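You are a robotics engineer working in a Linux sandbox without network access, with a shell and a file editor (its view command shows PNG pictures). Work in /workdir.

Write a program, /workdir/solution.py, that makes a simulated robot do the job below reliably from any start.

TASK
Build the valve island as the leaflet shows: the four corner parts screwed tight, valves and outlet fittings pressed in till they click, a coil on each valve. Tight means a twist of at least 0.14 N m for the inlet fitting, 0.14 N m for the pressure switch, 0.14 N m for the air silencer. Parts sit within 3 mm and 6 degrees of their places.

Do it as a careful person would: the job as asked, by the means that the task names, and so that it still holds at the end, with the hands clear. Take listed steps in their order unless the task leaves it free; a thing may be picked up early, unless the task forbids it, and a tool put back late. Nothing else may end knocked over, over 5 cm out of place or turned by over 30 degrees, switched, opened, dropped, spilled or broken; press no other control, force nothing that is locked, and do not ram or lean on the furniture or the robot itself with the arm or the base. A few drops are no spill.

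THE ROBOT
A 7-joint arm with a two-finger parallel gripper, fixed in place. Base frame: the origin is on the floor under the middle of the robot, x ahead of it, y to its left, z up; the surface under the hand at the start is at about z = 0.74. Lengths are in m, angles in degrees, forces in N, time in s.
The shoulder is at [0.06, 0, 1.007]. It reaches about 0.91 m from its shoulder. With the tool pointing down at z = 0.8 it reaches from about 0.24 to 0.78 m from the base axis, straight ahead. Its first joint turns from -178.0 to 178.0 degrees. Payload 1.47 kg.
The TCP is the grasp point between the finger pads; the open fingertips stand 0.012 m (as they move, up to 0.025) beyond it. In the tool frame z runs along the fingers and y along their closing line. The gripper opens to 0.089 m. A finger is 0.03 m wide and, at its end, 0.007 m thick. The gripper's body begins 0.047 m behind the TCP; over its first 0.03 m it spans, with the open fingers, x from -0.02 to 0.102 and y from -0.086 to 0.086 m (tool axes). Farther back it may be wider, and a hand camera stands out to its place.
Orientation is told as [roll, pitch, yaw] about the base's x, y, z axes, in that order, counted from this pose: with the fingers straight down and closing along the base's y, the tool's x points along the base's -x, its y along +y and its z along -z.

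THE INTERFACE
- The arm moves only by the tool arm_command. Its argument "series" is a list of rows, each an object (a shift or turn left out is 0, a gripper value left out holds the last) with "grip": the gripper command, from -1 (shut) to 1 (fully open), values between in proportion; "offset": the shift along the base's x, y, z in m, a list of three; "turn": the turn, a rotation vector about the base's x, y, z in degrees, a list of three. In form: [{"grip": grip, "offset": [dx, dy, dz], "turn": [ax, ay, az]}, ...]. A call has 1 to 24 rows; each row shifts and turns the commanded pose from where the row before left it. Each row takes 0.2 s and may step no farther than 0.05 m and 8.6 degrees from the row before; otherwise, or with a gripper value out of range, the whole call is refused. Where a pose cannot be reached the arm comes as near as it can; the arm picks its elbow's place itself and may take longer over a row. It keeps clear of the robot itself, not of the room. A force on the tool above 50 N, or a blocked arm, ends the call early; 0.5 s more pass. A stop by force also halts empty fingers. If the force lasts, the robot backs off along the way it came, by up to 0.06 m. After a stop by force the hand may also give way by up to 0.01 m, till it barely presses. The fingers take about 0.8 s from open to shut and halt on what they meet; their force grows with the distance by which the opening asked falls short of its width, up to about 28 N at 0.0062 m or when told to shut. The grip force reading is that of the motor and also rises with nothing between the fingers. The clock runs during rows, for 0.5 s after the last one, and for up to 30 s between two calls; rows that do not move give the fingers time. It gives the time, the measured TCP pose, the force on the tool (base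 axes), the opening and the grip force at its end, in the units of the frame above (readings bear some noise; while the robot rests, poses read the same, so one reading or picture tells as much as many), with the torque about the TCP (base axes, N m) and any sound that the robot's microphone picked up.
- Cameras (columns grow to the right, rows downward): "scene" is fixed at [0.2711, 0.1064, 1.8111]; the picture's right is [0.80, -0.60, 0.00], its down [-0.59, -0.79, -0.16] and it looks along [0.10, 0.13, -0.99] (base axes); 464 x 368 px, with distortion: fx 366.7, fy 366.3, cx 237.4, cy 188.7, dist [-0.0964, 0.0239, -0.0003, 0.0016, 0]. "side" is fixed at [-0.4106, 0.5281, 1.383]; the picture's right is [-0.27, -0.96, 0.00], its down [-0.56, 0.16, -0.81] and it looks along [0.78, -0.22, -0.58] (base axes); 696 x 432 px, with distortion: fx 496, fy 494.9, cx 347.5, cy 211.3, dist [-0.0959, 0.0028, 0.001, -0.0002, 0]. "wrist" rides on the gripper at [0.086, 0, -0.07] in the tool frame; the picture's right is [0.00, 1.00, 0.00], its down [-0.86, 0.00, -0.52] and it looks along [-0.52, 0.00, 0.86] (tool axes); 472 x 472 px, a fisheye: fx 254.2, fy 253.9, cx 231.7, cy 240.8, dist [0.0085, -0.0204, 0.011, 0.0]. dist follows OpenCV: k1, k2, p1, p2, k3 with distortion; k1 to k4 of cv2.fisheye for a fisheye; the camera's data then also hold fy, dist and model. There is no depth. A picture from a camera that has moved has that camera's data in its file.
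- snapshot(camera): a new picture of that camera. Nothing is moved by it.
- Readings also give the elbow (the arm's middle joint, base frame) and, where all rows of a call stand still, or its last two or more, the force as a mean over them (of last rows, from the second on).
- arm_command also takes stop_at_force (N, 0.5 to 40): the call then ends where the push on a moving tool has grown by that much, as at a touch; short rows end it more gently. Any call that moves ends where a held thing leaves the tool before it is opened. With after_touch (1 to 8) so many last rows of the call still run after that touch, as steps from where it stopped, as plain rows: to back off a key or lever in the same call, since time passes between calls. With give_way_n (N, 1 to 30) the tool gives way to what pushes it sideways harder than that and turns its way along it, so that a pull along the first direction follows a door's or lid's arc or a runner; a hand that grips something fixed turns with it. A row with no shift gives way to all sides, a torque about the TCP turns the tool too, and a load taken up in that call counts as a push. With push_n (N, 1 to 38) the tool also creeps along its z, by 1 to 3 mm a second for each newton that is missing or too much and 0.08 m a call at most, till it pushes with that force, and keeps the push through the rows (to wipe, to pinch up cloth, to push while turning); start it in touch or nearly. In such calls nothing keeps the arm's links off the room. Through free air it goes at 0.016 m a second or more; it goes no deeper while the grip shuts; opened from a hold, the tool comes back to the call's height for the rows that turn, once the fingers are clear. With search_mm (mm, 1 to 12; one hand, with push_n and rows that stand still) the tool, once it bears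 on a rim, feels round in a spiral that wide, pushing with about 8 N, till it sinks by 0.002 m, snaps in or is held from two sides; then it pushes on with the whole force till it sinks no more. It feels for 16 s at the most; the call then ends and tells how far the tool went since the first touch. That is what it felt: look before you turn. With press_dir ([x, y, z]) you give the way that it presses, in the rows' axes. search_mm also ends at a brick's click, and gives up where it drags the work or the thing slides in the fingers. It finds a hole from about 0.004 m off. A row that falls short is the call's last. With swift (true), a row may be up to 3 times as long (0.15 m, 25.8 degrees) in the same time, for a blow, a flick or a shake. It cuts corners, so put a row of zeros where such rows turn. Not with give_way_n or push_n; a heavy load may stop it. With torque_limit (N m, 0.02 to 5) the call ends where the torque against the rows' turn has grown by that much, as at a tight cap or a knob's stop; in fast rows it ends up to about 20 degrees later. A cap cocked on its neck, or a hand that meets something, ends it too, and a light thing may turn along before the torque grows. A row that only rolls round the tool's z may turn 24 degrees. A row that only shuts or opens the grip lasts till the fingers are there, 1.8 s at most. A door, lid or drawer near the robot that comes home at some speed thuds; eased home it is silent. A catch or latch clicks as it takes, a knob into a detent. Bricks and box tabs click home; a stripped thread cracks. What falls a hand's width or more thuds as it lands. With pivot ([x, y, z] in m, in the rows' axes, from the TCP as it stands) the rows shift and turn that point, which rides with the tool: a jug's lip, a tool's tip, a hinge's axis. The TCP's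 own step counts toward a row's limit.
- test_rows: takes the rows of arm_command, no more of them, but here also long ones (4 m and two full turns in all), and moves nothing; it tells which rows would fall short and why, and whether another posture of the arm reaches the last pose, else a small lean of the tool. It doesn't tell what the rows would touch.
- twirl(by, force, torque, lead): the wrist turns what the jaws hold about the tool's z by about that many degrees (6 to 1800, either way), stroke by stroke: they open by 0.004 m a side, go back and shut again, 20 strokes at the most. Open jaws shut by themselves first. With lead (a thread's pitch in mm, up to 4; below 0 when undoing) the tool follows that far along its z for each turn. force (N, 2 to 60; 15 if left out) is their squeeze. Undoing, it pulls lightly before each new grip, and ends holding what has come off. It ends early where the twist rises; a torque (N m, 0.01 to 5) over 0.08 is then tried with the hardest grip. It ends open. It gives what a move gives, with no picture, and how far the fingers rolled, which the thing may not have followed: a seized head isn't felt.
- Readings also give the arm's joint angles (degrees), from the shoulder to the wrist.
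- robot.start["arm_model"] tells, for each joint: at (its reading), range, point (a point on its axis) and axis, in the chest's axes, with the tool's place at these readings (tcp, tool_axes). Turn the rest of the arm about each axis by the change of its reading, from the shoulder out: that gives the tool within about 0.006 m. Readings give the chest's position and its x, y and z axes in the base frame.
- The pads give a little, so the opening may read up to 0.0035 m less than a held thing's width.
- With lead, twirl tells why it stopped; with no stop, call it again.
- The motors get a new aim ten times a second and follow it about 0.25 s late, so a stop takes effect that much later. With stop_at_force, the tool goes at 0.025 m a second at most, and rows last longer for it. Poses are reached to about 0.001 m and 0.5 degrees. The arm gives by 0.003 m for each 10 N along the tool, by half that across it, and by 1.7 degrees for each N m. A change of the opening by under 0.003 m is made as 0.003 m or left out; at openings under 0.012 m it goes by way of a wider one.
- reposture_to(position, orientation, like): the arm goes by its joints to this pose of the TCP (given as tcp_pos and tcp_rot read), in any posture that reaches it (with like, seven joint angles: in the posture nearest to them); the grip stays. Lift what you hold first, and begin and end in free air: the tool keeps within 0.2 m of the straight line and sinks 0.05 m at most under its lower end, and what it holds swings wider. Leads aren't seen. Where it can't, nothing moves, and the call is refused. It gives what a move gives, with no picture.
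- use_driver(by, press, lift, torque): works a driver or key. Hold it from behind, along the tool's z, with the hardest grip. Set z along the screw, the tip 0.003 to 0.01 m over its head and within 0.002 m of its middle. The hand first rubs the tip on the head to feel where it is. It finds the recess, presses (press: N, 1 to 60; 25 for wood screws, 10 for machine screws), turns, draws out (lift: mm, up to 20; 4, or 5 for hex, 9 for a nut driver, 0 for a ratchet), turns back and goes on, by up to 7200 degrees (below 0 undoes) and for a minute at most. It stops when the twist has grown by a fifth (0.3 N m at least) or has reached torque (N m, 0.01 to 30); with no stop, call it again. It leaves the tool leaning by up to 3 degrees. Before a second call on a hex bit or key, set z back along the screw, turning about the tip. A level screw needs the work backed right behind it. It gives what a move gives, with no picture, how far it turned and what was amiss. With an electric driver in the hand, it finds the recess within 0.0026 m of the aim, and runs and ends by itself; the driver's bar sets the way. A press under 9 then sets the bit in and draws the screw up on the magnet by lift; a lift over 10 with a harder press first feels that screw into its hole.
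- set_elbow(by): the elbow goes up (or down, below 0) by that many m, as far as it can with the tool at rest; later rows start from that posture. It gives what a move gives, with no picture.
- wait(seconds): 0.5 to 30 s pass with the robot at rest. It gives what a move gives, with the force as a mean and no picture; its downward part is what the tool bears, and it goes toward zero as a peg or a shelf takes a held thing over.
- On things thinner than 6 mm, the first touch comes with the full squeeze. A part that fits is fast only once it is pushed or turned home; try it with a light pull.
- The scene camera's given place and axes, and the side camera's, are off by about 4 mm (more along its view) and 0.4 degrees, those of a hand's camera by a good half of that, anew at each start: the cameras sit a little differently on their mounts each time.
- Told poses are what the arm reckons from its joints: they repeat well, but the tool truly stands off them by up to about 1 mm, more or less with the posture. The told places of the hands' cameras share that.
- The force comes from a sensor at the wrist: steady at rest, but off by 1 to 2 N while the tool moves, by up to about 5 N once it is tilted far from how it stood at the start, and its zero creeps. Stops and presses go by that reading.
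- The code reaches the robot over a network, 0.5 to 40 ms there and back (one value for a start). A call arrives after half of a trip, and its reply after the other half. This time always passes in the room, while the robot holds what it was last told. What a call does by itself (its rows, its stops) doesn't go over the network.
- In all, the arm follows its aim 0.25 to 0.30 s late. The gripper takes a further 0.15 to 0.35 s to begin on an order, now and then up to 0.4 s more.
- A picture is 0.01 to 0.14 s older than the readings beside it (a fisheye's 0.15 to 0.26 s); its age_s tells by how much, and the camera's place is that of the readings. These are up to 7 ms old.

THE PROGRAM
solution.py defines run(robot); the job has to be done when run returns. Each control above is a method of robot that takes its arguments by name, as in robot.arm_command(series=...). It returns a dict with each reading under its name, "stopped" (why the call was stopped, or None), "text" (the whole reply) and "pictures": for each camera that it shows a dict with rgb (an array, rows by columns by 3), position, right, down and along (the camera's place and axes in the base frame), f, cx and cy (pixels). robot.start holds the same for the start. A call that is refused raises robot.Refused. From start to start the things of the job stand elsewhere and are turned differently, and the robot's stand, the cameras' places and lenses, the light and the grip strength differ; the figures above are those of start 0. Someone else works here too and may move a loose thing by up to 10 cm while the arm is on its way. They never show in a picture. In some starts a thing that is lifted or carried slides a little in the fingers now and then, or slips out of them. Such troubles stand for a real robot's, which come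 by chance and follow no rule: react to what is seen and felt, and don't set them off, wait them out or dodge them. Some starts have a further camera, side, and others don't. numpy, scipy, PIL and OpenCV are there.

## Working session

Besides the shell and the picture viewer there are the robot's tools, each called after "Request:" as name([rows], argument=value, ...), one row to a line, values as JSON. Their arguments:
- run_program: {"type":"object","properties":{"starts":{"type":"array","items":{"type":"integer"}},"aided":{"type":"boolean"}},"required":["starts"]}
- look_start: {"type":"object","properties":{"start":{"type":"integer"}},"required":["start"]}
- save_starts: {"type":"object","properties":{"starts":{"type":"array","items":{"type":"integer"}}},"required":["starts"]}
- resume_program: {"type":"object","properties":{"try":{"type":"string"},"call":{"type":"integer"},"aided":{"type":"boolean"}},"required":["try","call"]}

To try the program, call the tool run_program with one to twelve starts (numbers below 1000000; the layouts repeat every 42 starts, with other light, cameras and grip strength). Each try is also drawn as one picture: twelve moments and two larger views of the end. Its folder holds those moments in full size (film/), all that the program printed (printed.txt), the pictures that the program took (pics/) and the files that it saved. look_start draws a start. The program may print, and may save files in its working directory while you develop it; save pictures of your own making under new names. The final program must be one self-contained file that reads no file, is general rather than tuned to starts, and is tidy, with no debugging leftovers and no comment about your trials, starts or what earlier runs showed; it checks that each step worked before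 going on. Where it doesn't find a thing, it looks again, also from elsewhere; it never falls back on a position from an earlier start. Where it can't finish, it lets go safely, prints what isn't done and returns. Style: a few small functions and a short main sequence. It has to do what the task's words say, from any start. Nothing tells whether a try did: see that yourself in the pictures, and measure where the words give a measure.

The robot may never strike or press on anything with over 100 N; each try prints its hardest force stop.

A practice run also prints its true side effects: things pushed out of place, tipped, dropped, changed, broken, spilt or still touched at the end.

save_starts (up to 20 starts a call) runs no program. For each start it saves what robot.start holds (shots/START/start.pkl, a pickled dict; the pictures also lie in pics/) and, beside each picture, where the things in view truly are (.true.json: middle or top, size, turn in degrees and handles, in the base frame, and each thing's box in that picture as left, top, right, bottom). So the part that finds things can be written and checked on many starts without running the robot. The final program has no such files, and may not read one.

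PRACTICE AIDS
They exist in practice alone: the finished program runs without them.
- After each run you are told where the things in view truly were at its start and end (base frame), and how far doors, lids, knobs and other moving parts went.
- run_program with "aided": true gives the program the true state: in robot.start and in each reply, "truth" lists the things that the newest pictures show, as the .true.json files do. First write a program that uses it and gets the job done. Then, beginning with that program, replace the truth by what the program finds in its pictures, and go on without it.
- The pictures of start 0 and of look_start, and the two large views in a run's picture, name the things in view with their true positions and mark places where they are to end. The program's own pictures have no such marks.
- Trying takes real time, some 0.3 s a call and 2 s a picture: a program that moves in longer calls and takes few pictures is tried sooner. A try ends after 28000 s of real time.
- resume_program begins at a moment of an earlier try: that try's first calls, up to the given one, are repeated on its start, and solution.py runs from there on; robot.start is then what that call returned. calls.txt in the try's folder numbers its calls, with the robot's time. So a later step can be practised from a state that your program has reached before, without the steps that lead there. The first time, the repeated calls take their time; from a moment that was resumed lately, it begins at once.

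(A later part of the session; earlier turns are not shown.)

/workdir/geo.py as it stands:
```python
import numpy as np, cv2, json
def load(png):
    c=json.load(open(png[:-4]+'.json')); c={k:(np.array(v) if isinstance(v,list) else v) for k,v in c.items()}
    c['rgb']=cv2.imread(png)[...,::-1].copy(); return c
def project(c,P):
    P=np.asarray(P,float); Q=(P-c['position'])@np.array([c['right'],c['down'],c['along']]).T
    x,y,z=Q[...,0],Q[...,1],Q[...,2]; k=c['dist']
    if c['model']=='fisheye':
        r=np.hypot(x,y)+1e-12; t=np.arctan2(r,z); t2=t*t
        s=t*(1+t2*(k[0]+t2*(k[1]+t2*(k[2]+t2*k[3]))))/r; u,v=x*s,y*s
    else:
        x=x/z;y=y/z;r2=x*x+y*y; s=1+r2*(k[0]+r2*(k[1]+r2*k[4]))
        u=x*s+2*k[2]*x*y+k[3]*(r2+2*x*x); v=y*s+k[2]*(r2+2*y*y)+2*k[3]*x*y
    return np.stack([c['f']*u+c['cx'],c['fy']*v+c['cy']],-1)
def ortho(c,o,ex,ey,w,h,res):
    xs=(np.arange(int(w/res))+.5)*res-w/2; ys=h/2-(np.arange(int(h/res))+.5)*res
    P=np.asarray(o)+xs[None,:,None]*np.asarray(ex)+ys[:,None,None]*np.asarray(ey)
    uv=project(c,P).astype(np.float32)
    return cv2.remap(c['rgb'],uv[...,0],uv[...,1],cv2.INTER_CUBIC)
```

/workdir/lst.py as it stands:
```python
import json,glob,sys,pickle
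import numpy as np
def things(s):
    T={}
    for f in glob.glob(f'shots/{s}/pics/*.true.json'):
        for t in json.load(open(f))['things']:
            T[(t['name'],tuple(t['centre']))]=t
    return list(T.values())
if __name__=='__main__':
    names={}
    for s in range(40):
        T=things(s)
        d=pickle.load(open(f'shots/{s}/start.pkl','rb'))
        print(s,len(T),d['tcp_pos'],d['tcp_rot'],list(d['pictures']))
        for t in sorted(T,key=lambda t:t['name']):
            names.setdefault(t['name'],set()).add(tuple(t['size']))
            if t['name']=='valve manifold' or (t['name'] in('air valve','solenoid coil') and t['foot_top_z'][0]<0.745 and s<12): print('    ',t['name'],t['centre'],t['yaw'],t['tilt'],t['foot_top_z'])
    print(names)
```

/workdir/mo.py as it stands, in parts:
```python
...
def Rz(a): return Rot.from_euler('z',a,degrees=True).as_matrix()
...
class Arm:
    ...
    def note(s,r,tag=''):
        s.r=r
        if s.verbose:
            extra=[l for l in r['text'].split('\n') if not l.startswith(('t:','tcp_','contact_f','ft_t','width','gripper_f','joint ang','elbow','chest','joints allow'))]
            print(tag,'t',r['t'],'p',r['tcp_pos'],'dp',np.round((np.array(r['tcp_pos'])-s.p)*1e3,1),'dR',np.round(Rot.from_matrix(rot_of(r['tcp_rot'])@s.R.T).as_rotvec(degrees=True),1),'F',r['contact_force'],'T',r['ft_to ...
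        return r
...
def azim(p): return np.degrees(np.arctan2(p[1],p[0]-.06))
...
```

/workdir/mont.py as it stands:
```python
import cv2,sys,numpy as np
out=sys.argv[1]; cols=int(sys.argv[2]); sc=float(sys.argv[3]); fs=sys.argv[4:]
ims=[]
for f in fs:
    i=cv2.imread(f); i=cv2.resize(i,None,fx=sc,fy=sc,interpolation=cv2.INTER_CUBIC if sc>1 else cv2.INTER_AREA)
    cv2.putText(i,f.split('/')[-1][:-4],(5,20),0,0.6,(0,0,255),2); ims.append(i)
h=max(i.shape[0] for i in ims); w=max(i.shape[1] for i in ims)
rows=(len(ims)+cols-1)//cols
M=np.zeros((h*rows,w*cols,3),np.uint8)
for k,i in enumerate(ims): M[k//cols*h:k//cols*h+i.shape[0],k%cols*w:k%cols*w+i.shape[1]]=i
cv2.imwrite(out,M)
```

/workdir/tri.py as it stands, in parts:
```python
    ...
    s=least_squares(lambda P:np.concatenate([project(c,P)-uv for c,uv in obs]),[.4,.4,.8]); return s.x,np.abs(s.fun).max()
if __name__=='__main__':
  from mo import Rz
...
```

View /workdir/v/a.png

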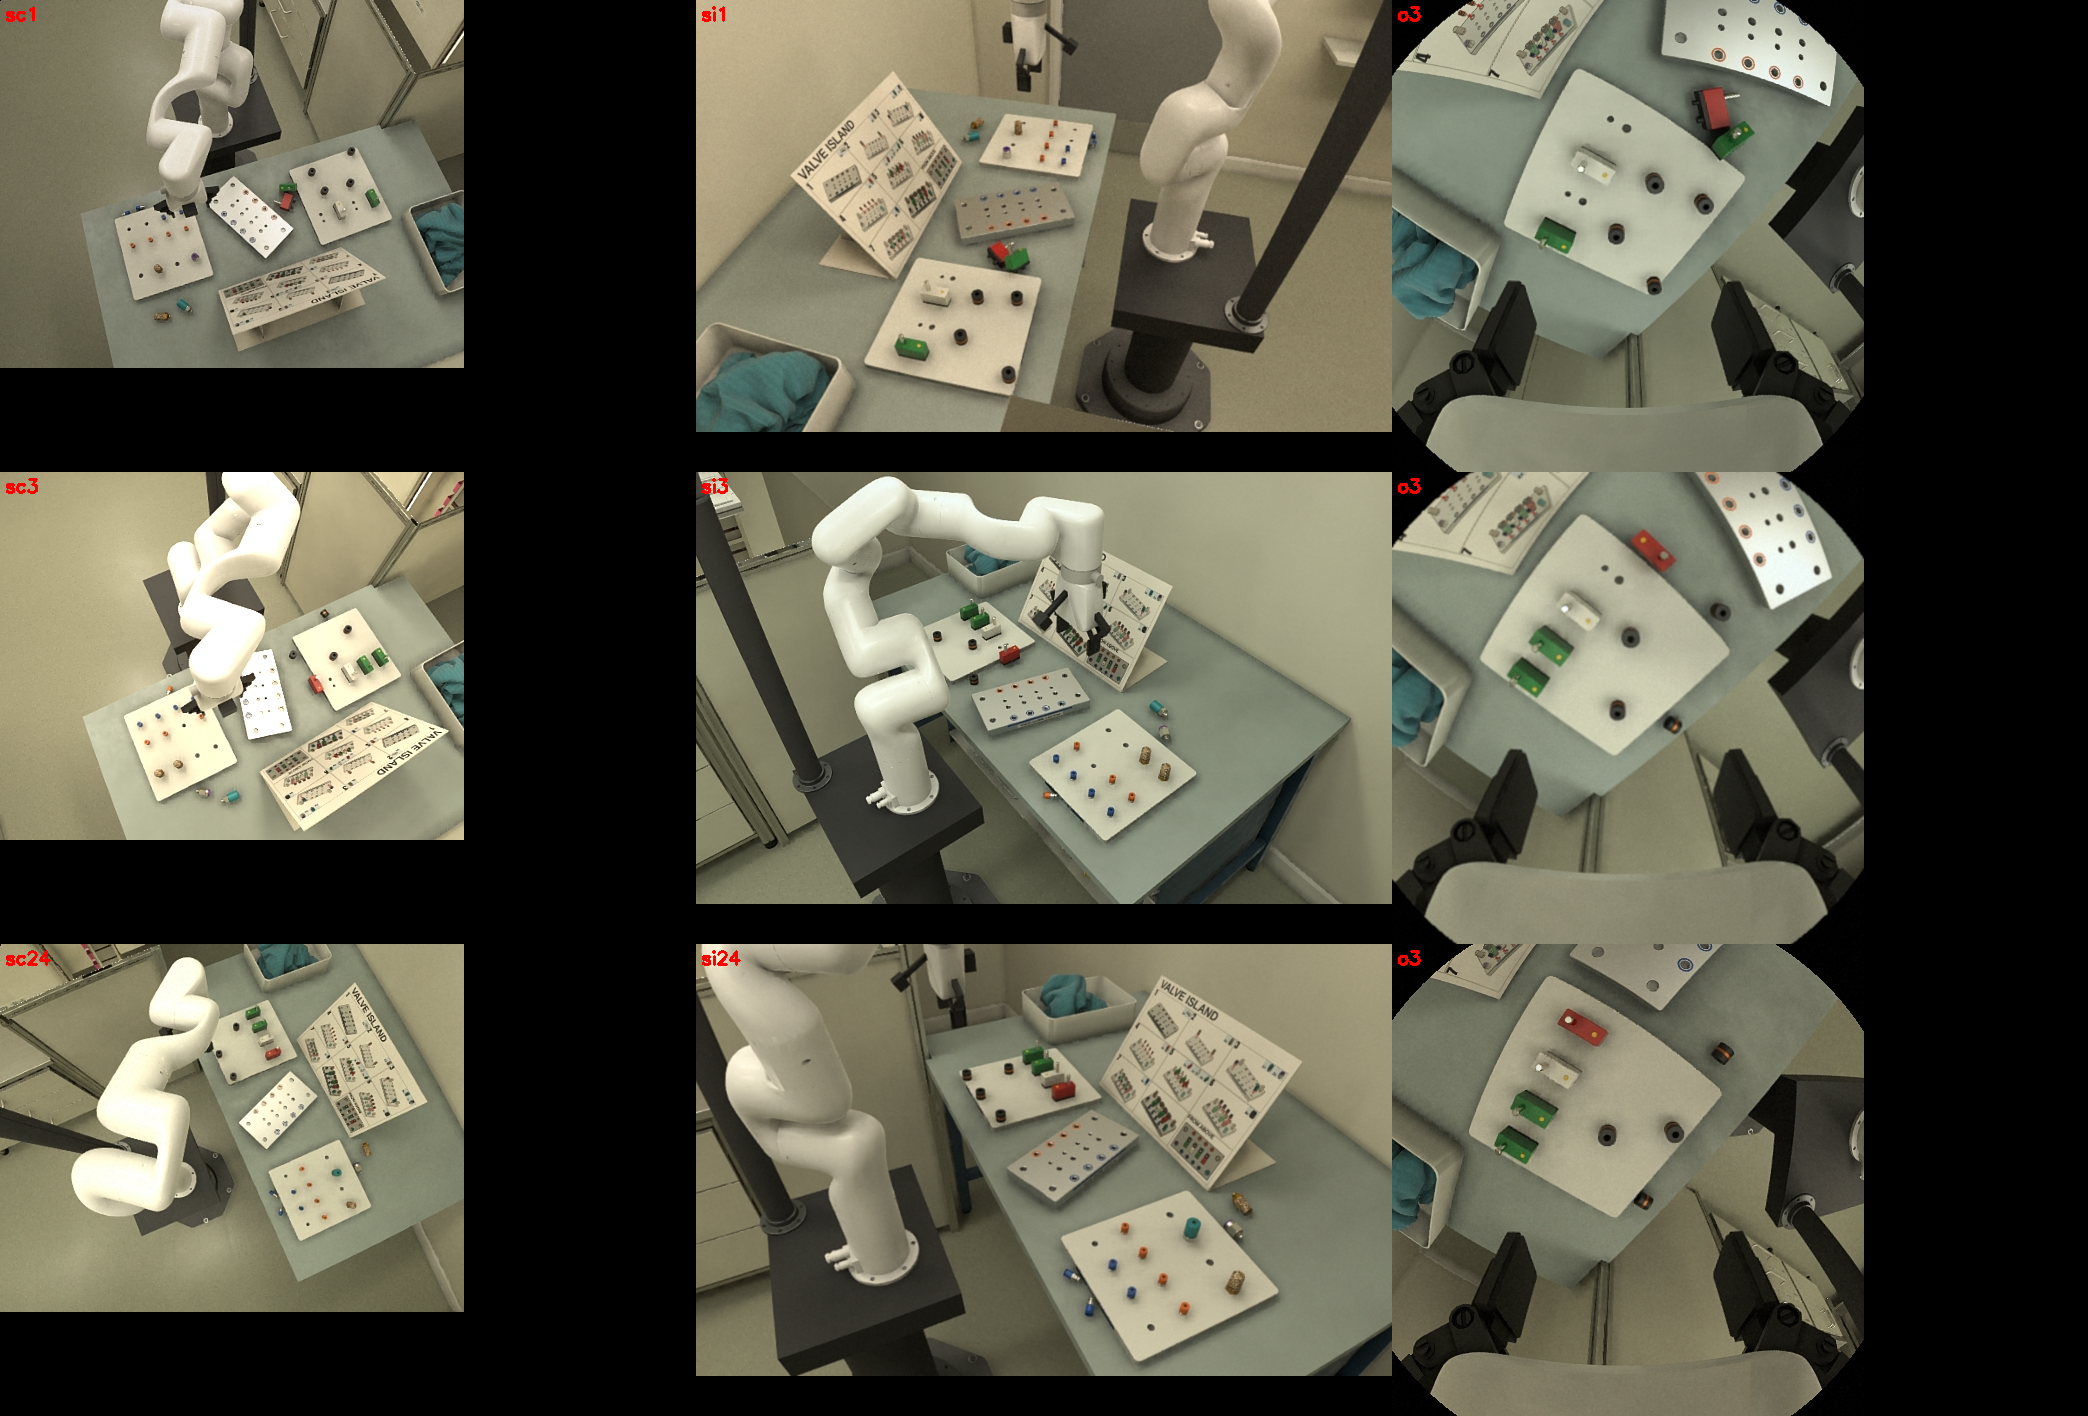

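```bash
cd /workdir; ls runs/007_start0/my runs/008_start0/my runs/005_start0/my | grep png | tr '\n' ' '; python3 mont.py v/a.png 6 0.67 runs/009_start{1,3,5,7}/my/c?_?.png; python3 - <<'E'
import json
for s in (1,3,5,7):
    T=json.load(open(f'/workdir/runs/009_start{s}/my/truth.txt'))
    print(s,[(t['name'][:9],t['centre'],t['yaw'],t['tilt'],t['foot_top_z']) for t in T if t['tilt']>10])
E
```

```text
cal_a10.png cal_a130.png cal_a190.png cal_a250.png cal_a310.png cal_a70.png cal_b0_70.png cal_b122_110.png cal_b122_90.png cal_b180_70.png cal_b212_90.png cal_b270_70.png cal_b302_90.png cal_b80_70.png coil_100_65.png coil_100_90.png fit_200_60.png fit_300_60.png fit_90_60.png sw_100_60.png sw_300_60.png valve_100_70.png valve_100_90.png valve_200_70.png valve_200_90.png valve_300_70.png valve_300_90.png fit.png inlet_diag.png inlet_front.png inlet_pre.png inlet_wrist.png sil.png sil_pre.png sil_wrist.png sw.png blue_diag.png blue_front.png blue_pre.png blue_wrist.png coil_diag.png coil_front.png coil_pre.png coil_wrist.png sil_diag.png sil_front.png sil_pre.png sil_wrist.png valve_diag.png valve_front.png valve_pre.png valve_wrist.png 1 [('air valve', [0.384, 0.154, 0.774], -15.0, 34, [0.733, 0.816]), ('outlet fi', [0.291, -0.333, 0.747], 175.0, 90, [0.737, 0.757]), ('air valve', [0.421, 0.132, 0.751], 57.0, 90, [0.74, 0.762]), ('outlet fi', [0.298, -0.386, 0.747], -82.0, 90, [0.74, 0.754])]
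3 [('solenoid ', [0.278, 0.389, 0.751], 98.0, 90, [0.735, 0.767]), ('outlet fi', [0.293, -0.199, 0.747], -42.0, 90, [0.74, 0.754])]
5 [('solenoid ', [-0.004, 0.485, 0.751], 133.0, 90, [0.735, 0.767]), ('solenoid ', [0.207, 0.347, 0.751], 134.0, 90, [0.74, 0.762]), ('outlet fi', [0.408, 0.064, 0.747], -172.0, 90, [0.74, 0.754]), ('outlet fi', [0.505, 0.246, 0.747], 64.0, 90, [0.737, 0.757]), ('outlet fi', [0.519, -0.043, 0.747], -84.0, 90, [0.74, 0.754])]
7 [('solenoid ', [0.109, 0.492, 0.751], 26.0, 90, [0.74, 0.762]), ('air valve', [0.289, 0.584, 0.751], 55.0, 90, [0.74, 0.762]), ('outlet fi', [0.539, 0.083, 0.747], -57.0, 90, [0.739, 0.755]), ('air valve', [0.183, 0.476, 0.753], -66.0, 103, [0.734, 0.771]), ('outlet fi', [0.496, 0.126, 0.747], 4.0, 90, [0.74, 0.754])]
```

View /workdir/v/a.png

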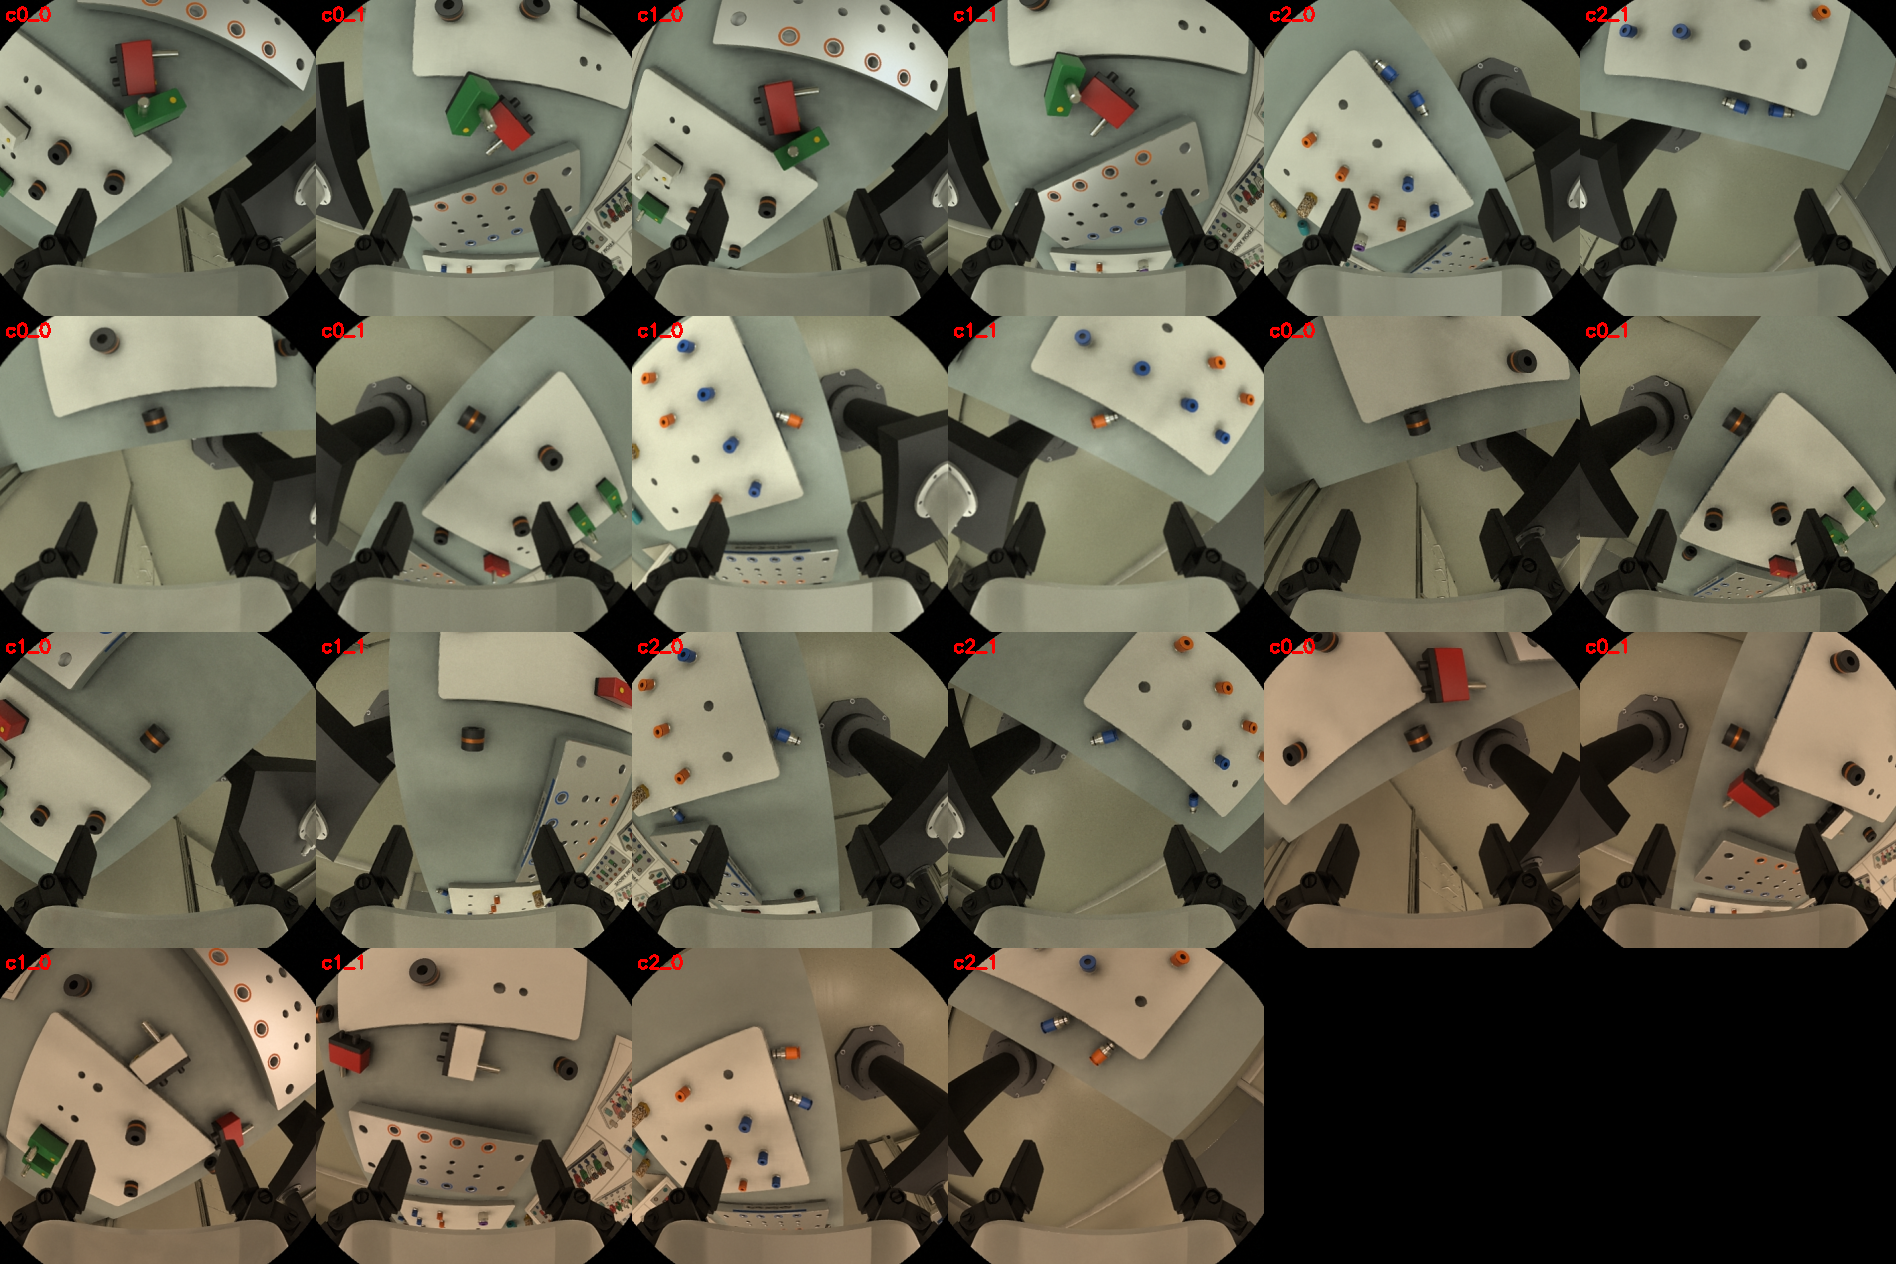

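```bash
cd /workdir; python3 mont.py v/a.png 6 0.66 runs/007_start0/my/{fit,sil,sw,inlet_pre,inlet_wrist,sil_wrist}.png runs/008_start0/my/{blue,coil,valve}_{pre,wrist}.png runs/005_start0/my/{fit_200_60,sw_100_60,sw_300_60,coil_100_65,valve_100_70,valve_200_70}.png
```

```text
(no output)
```

View /workdir/v/a.png

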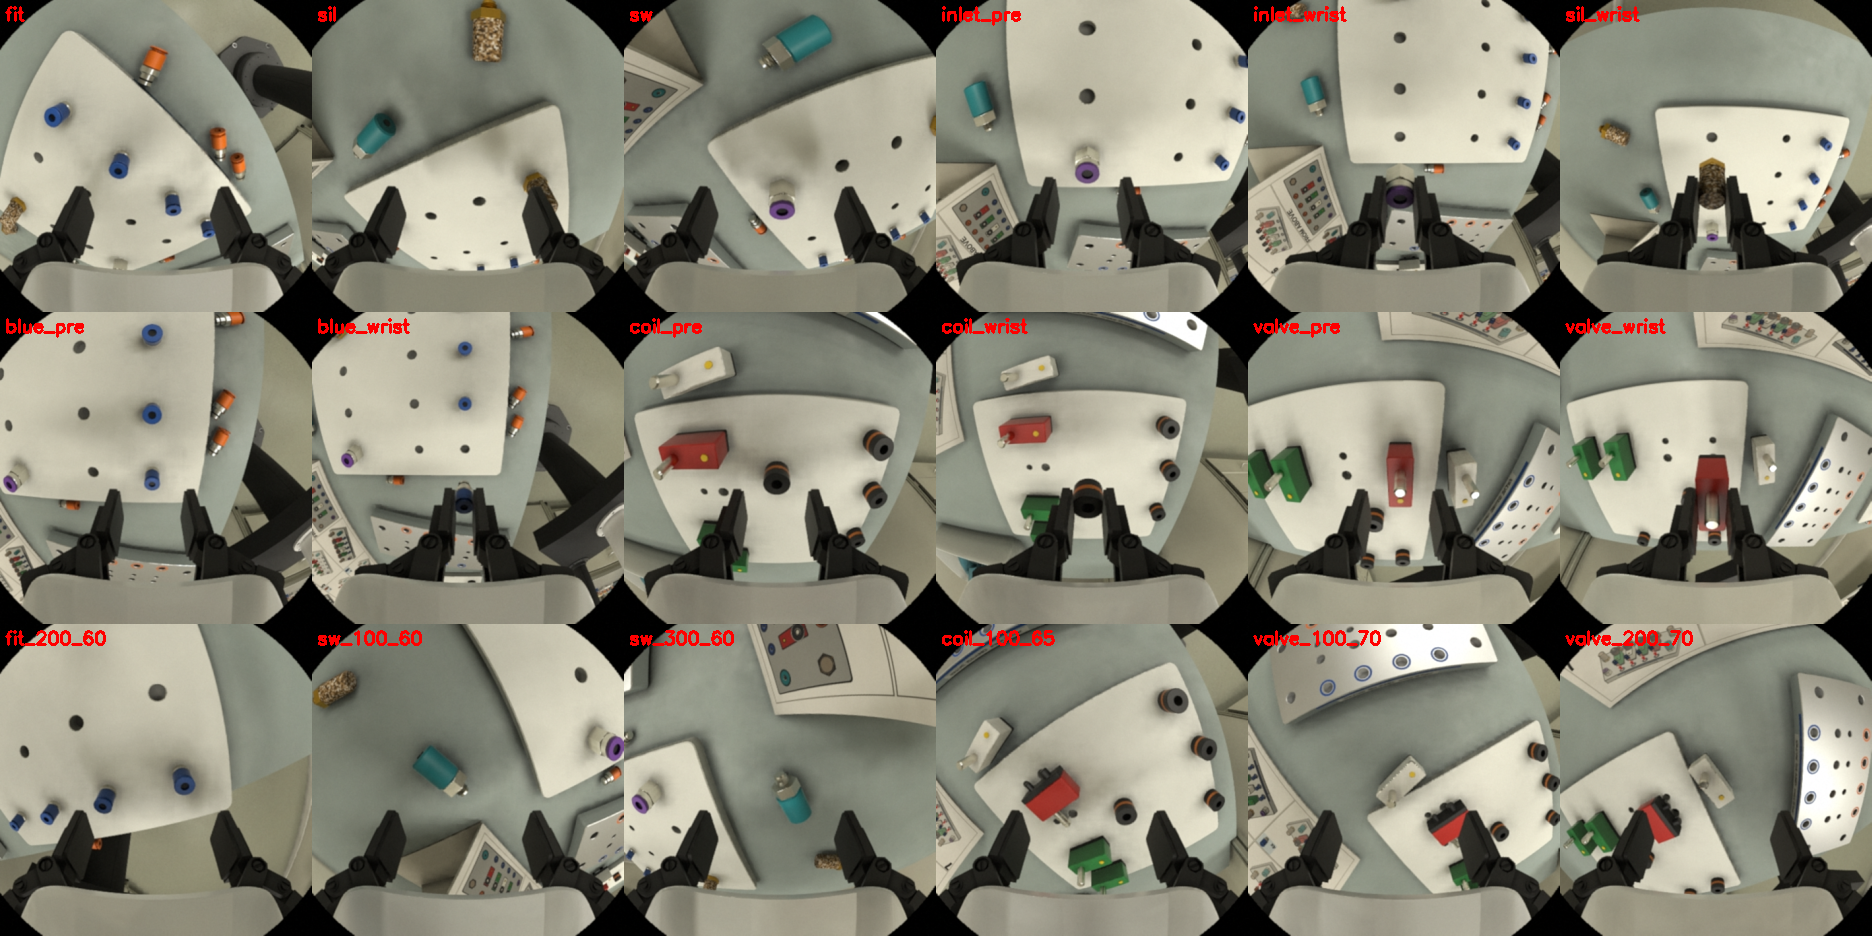

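```bash
cd /workdir; cat > crop.py <<'E'
from geo import *
from mo import Rz
from scipy.optimize import least_squares
def back(c,uv,z):
    s=least_squares(lambda p:project(c,[p[0],p[1],z])-uv,c['position'][:2]); return np.array([*s.x,z])
def crop(f,a,b,z,w=.06,h=.034,res=.0001):
    c=load(f); A=back(c,np.array(a),z); B=back(c,np.array(b),z); ex=(B-A)/np.linalg.norm(B-A); ey=np.cross([0,0,1],ex)
    o=(A+B)/2; i=ortho(c,o,ex,ey,w,h,res)[...,::-1].copy()
    n=int(w/res); m=int(h/res)
    for k in range(int(w*1e3)):
        cv2.line(i,(int(k*1e-3/res),0),(int(k*1e-3/res),14 if k%5==0 else 6),(0,0,0),1)
        if k%10==0: cv2.putText(i,str(k),(int(k*1e-3/res),28),0,.45,(0,0,0),1)
    for k in range(-30,31): cv2.line(i,(0,int(m/2+k*1e-3/res)),(14 if k%5==0 else 6,int(m/2+k*1e-3/res)),(0,0,0),1)
    d=c['position']-o; print(f,'cam rel',np.round([d@ex,d@ey,d[2]],3)); return i
if __name__=='__main__':
    k=1/.66
    I=[crop('runs/007_start0/my/fit.png',(146*k,84*k),(158*k,48*k),.747,h=.04),
       crop('runs/007_start0/my/sw.png',(137*k,66*k),(204*k,26*k),.752,h=.04),
       crop('runs/007_start0/my/sil.png',(175*k,0*k),(175*k,60*k),.752,h=.04)]
    k=1/.67
    J=[crop('runs/009_start5/my/c1_1.png',(157*k,95*k),(156*k,120*k),.751,h=.07),
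       crop('runs/009_start1/my/c1_0.png',(126*k,100*k),(186*k,91*k),.762,w=.08,h=.07)]
    M=np.zeros((1100,1800,3),np.uint8); M[:400]=np.hstack(I)[:400,:1800]; j=np.hstack(J); M[400:400+j.shape[0],:j.shape[1]]=j
    cv2.imwrite('v/a.png',M)
E
python3 crop.py
```

```text
runs/007_start0/my/fit.png cam rel [-0.001 -0.001  0.125]
runs/007_start0/my/sw.png cam rel [-0.021 -0.008  0.123]
runs/007_start0/my/sil.png cam rel [ 0.031 -0.016  0.128]
runs/009_start5/my/c1_1.png cam rel [-0.042 -0.003  0.18 ]
runs/009_start1/my/c1_0.png cam rel [0.004 0.026 0.168]
```

View /workdir/v/a.png

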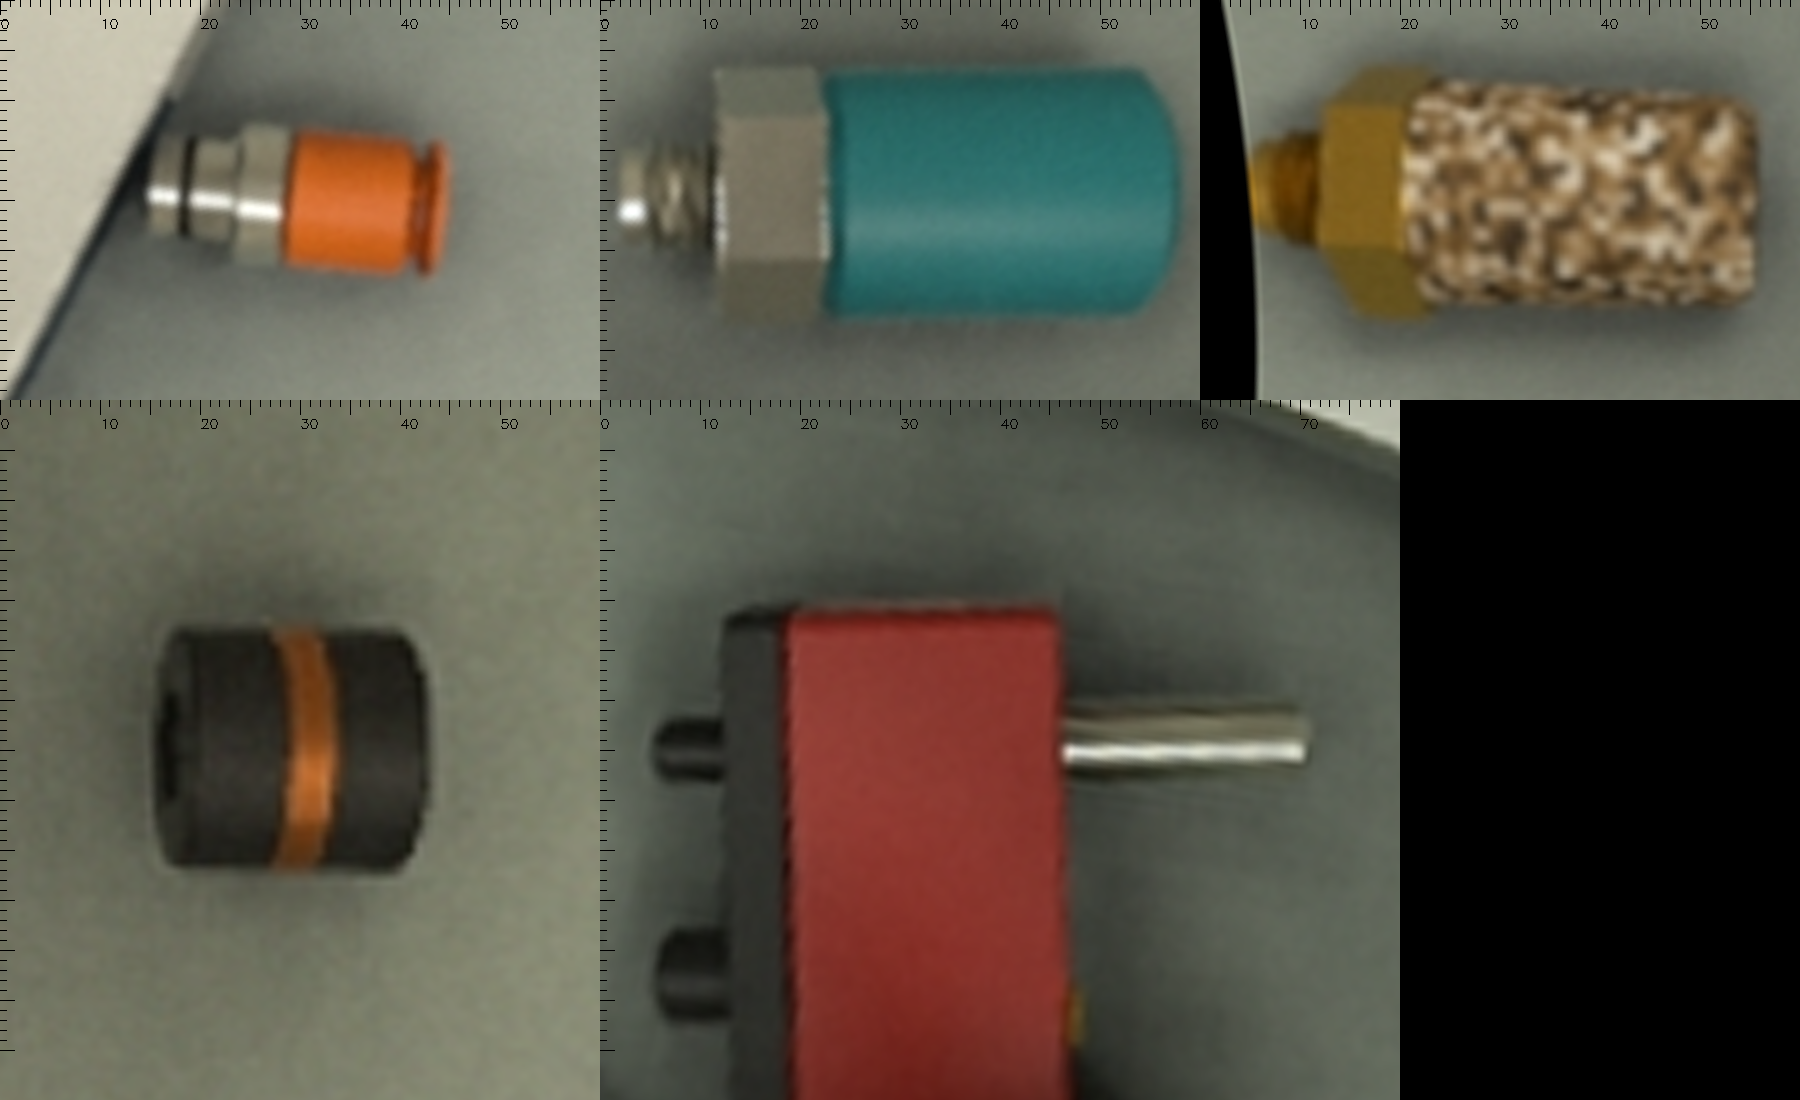

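```bash
cd /workdir; python3 - <<'E'
from geo import *
from mo import *
from lst import things
ims=[]
for s in (15,7,37,25,13,31,1,18):
    C=load(f'/workdir/shots/{s}/pics/000_scene.png'); m=[t for t in things(s) if t['name']=='valve manifold'][0]['centre']
    a=azim(m); yaw=-45 if a>25 else -90
    R=Rz(yaw); o=np.array([.06,0,.74]); i=ortho(C,o+R@[-.1,.35,0],R[:,0],R[:,1],1.6,1.3,.0035); cv2.putText(i,str(s),(5,20),0,.6,(255,0,0),2)
    c=(int(.9/.0035),int(1.0/.0035)); 
    for r in (.01,.4,.5): cv2.circle(i,c,int(r/.0035),(255,0,0),1)
    cam=R.T@(C['position']-o); cv2.circle(i,(int(c[0]+cam[0]/.0035),int(c[1]-cam[1]/.0035)),5,(0,0,255),2)
    ims.append(i)
M=np.vstack([np.hstack(ims[k:k+4]) for k in range(0,8,4)]); cv2.imwrite('/workdir/v/a.png',M[...,::-1])
E
```

```text
(no output)
```

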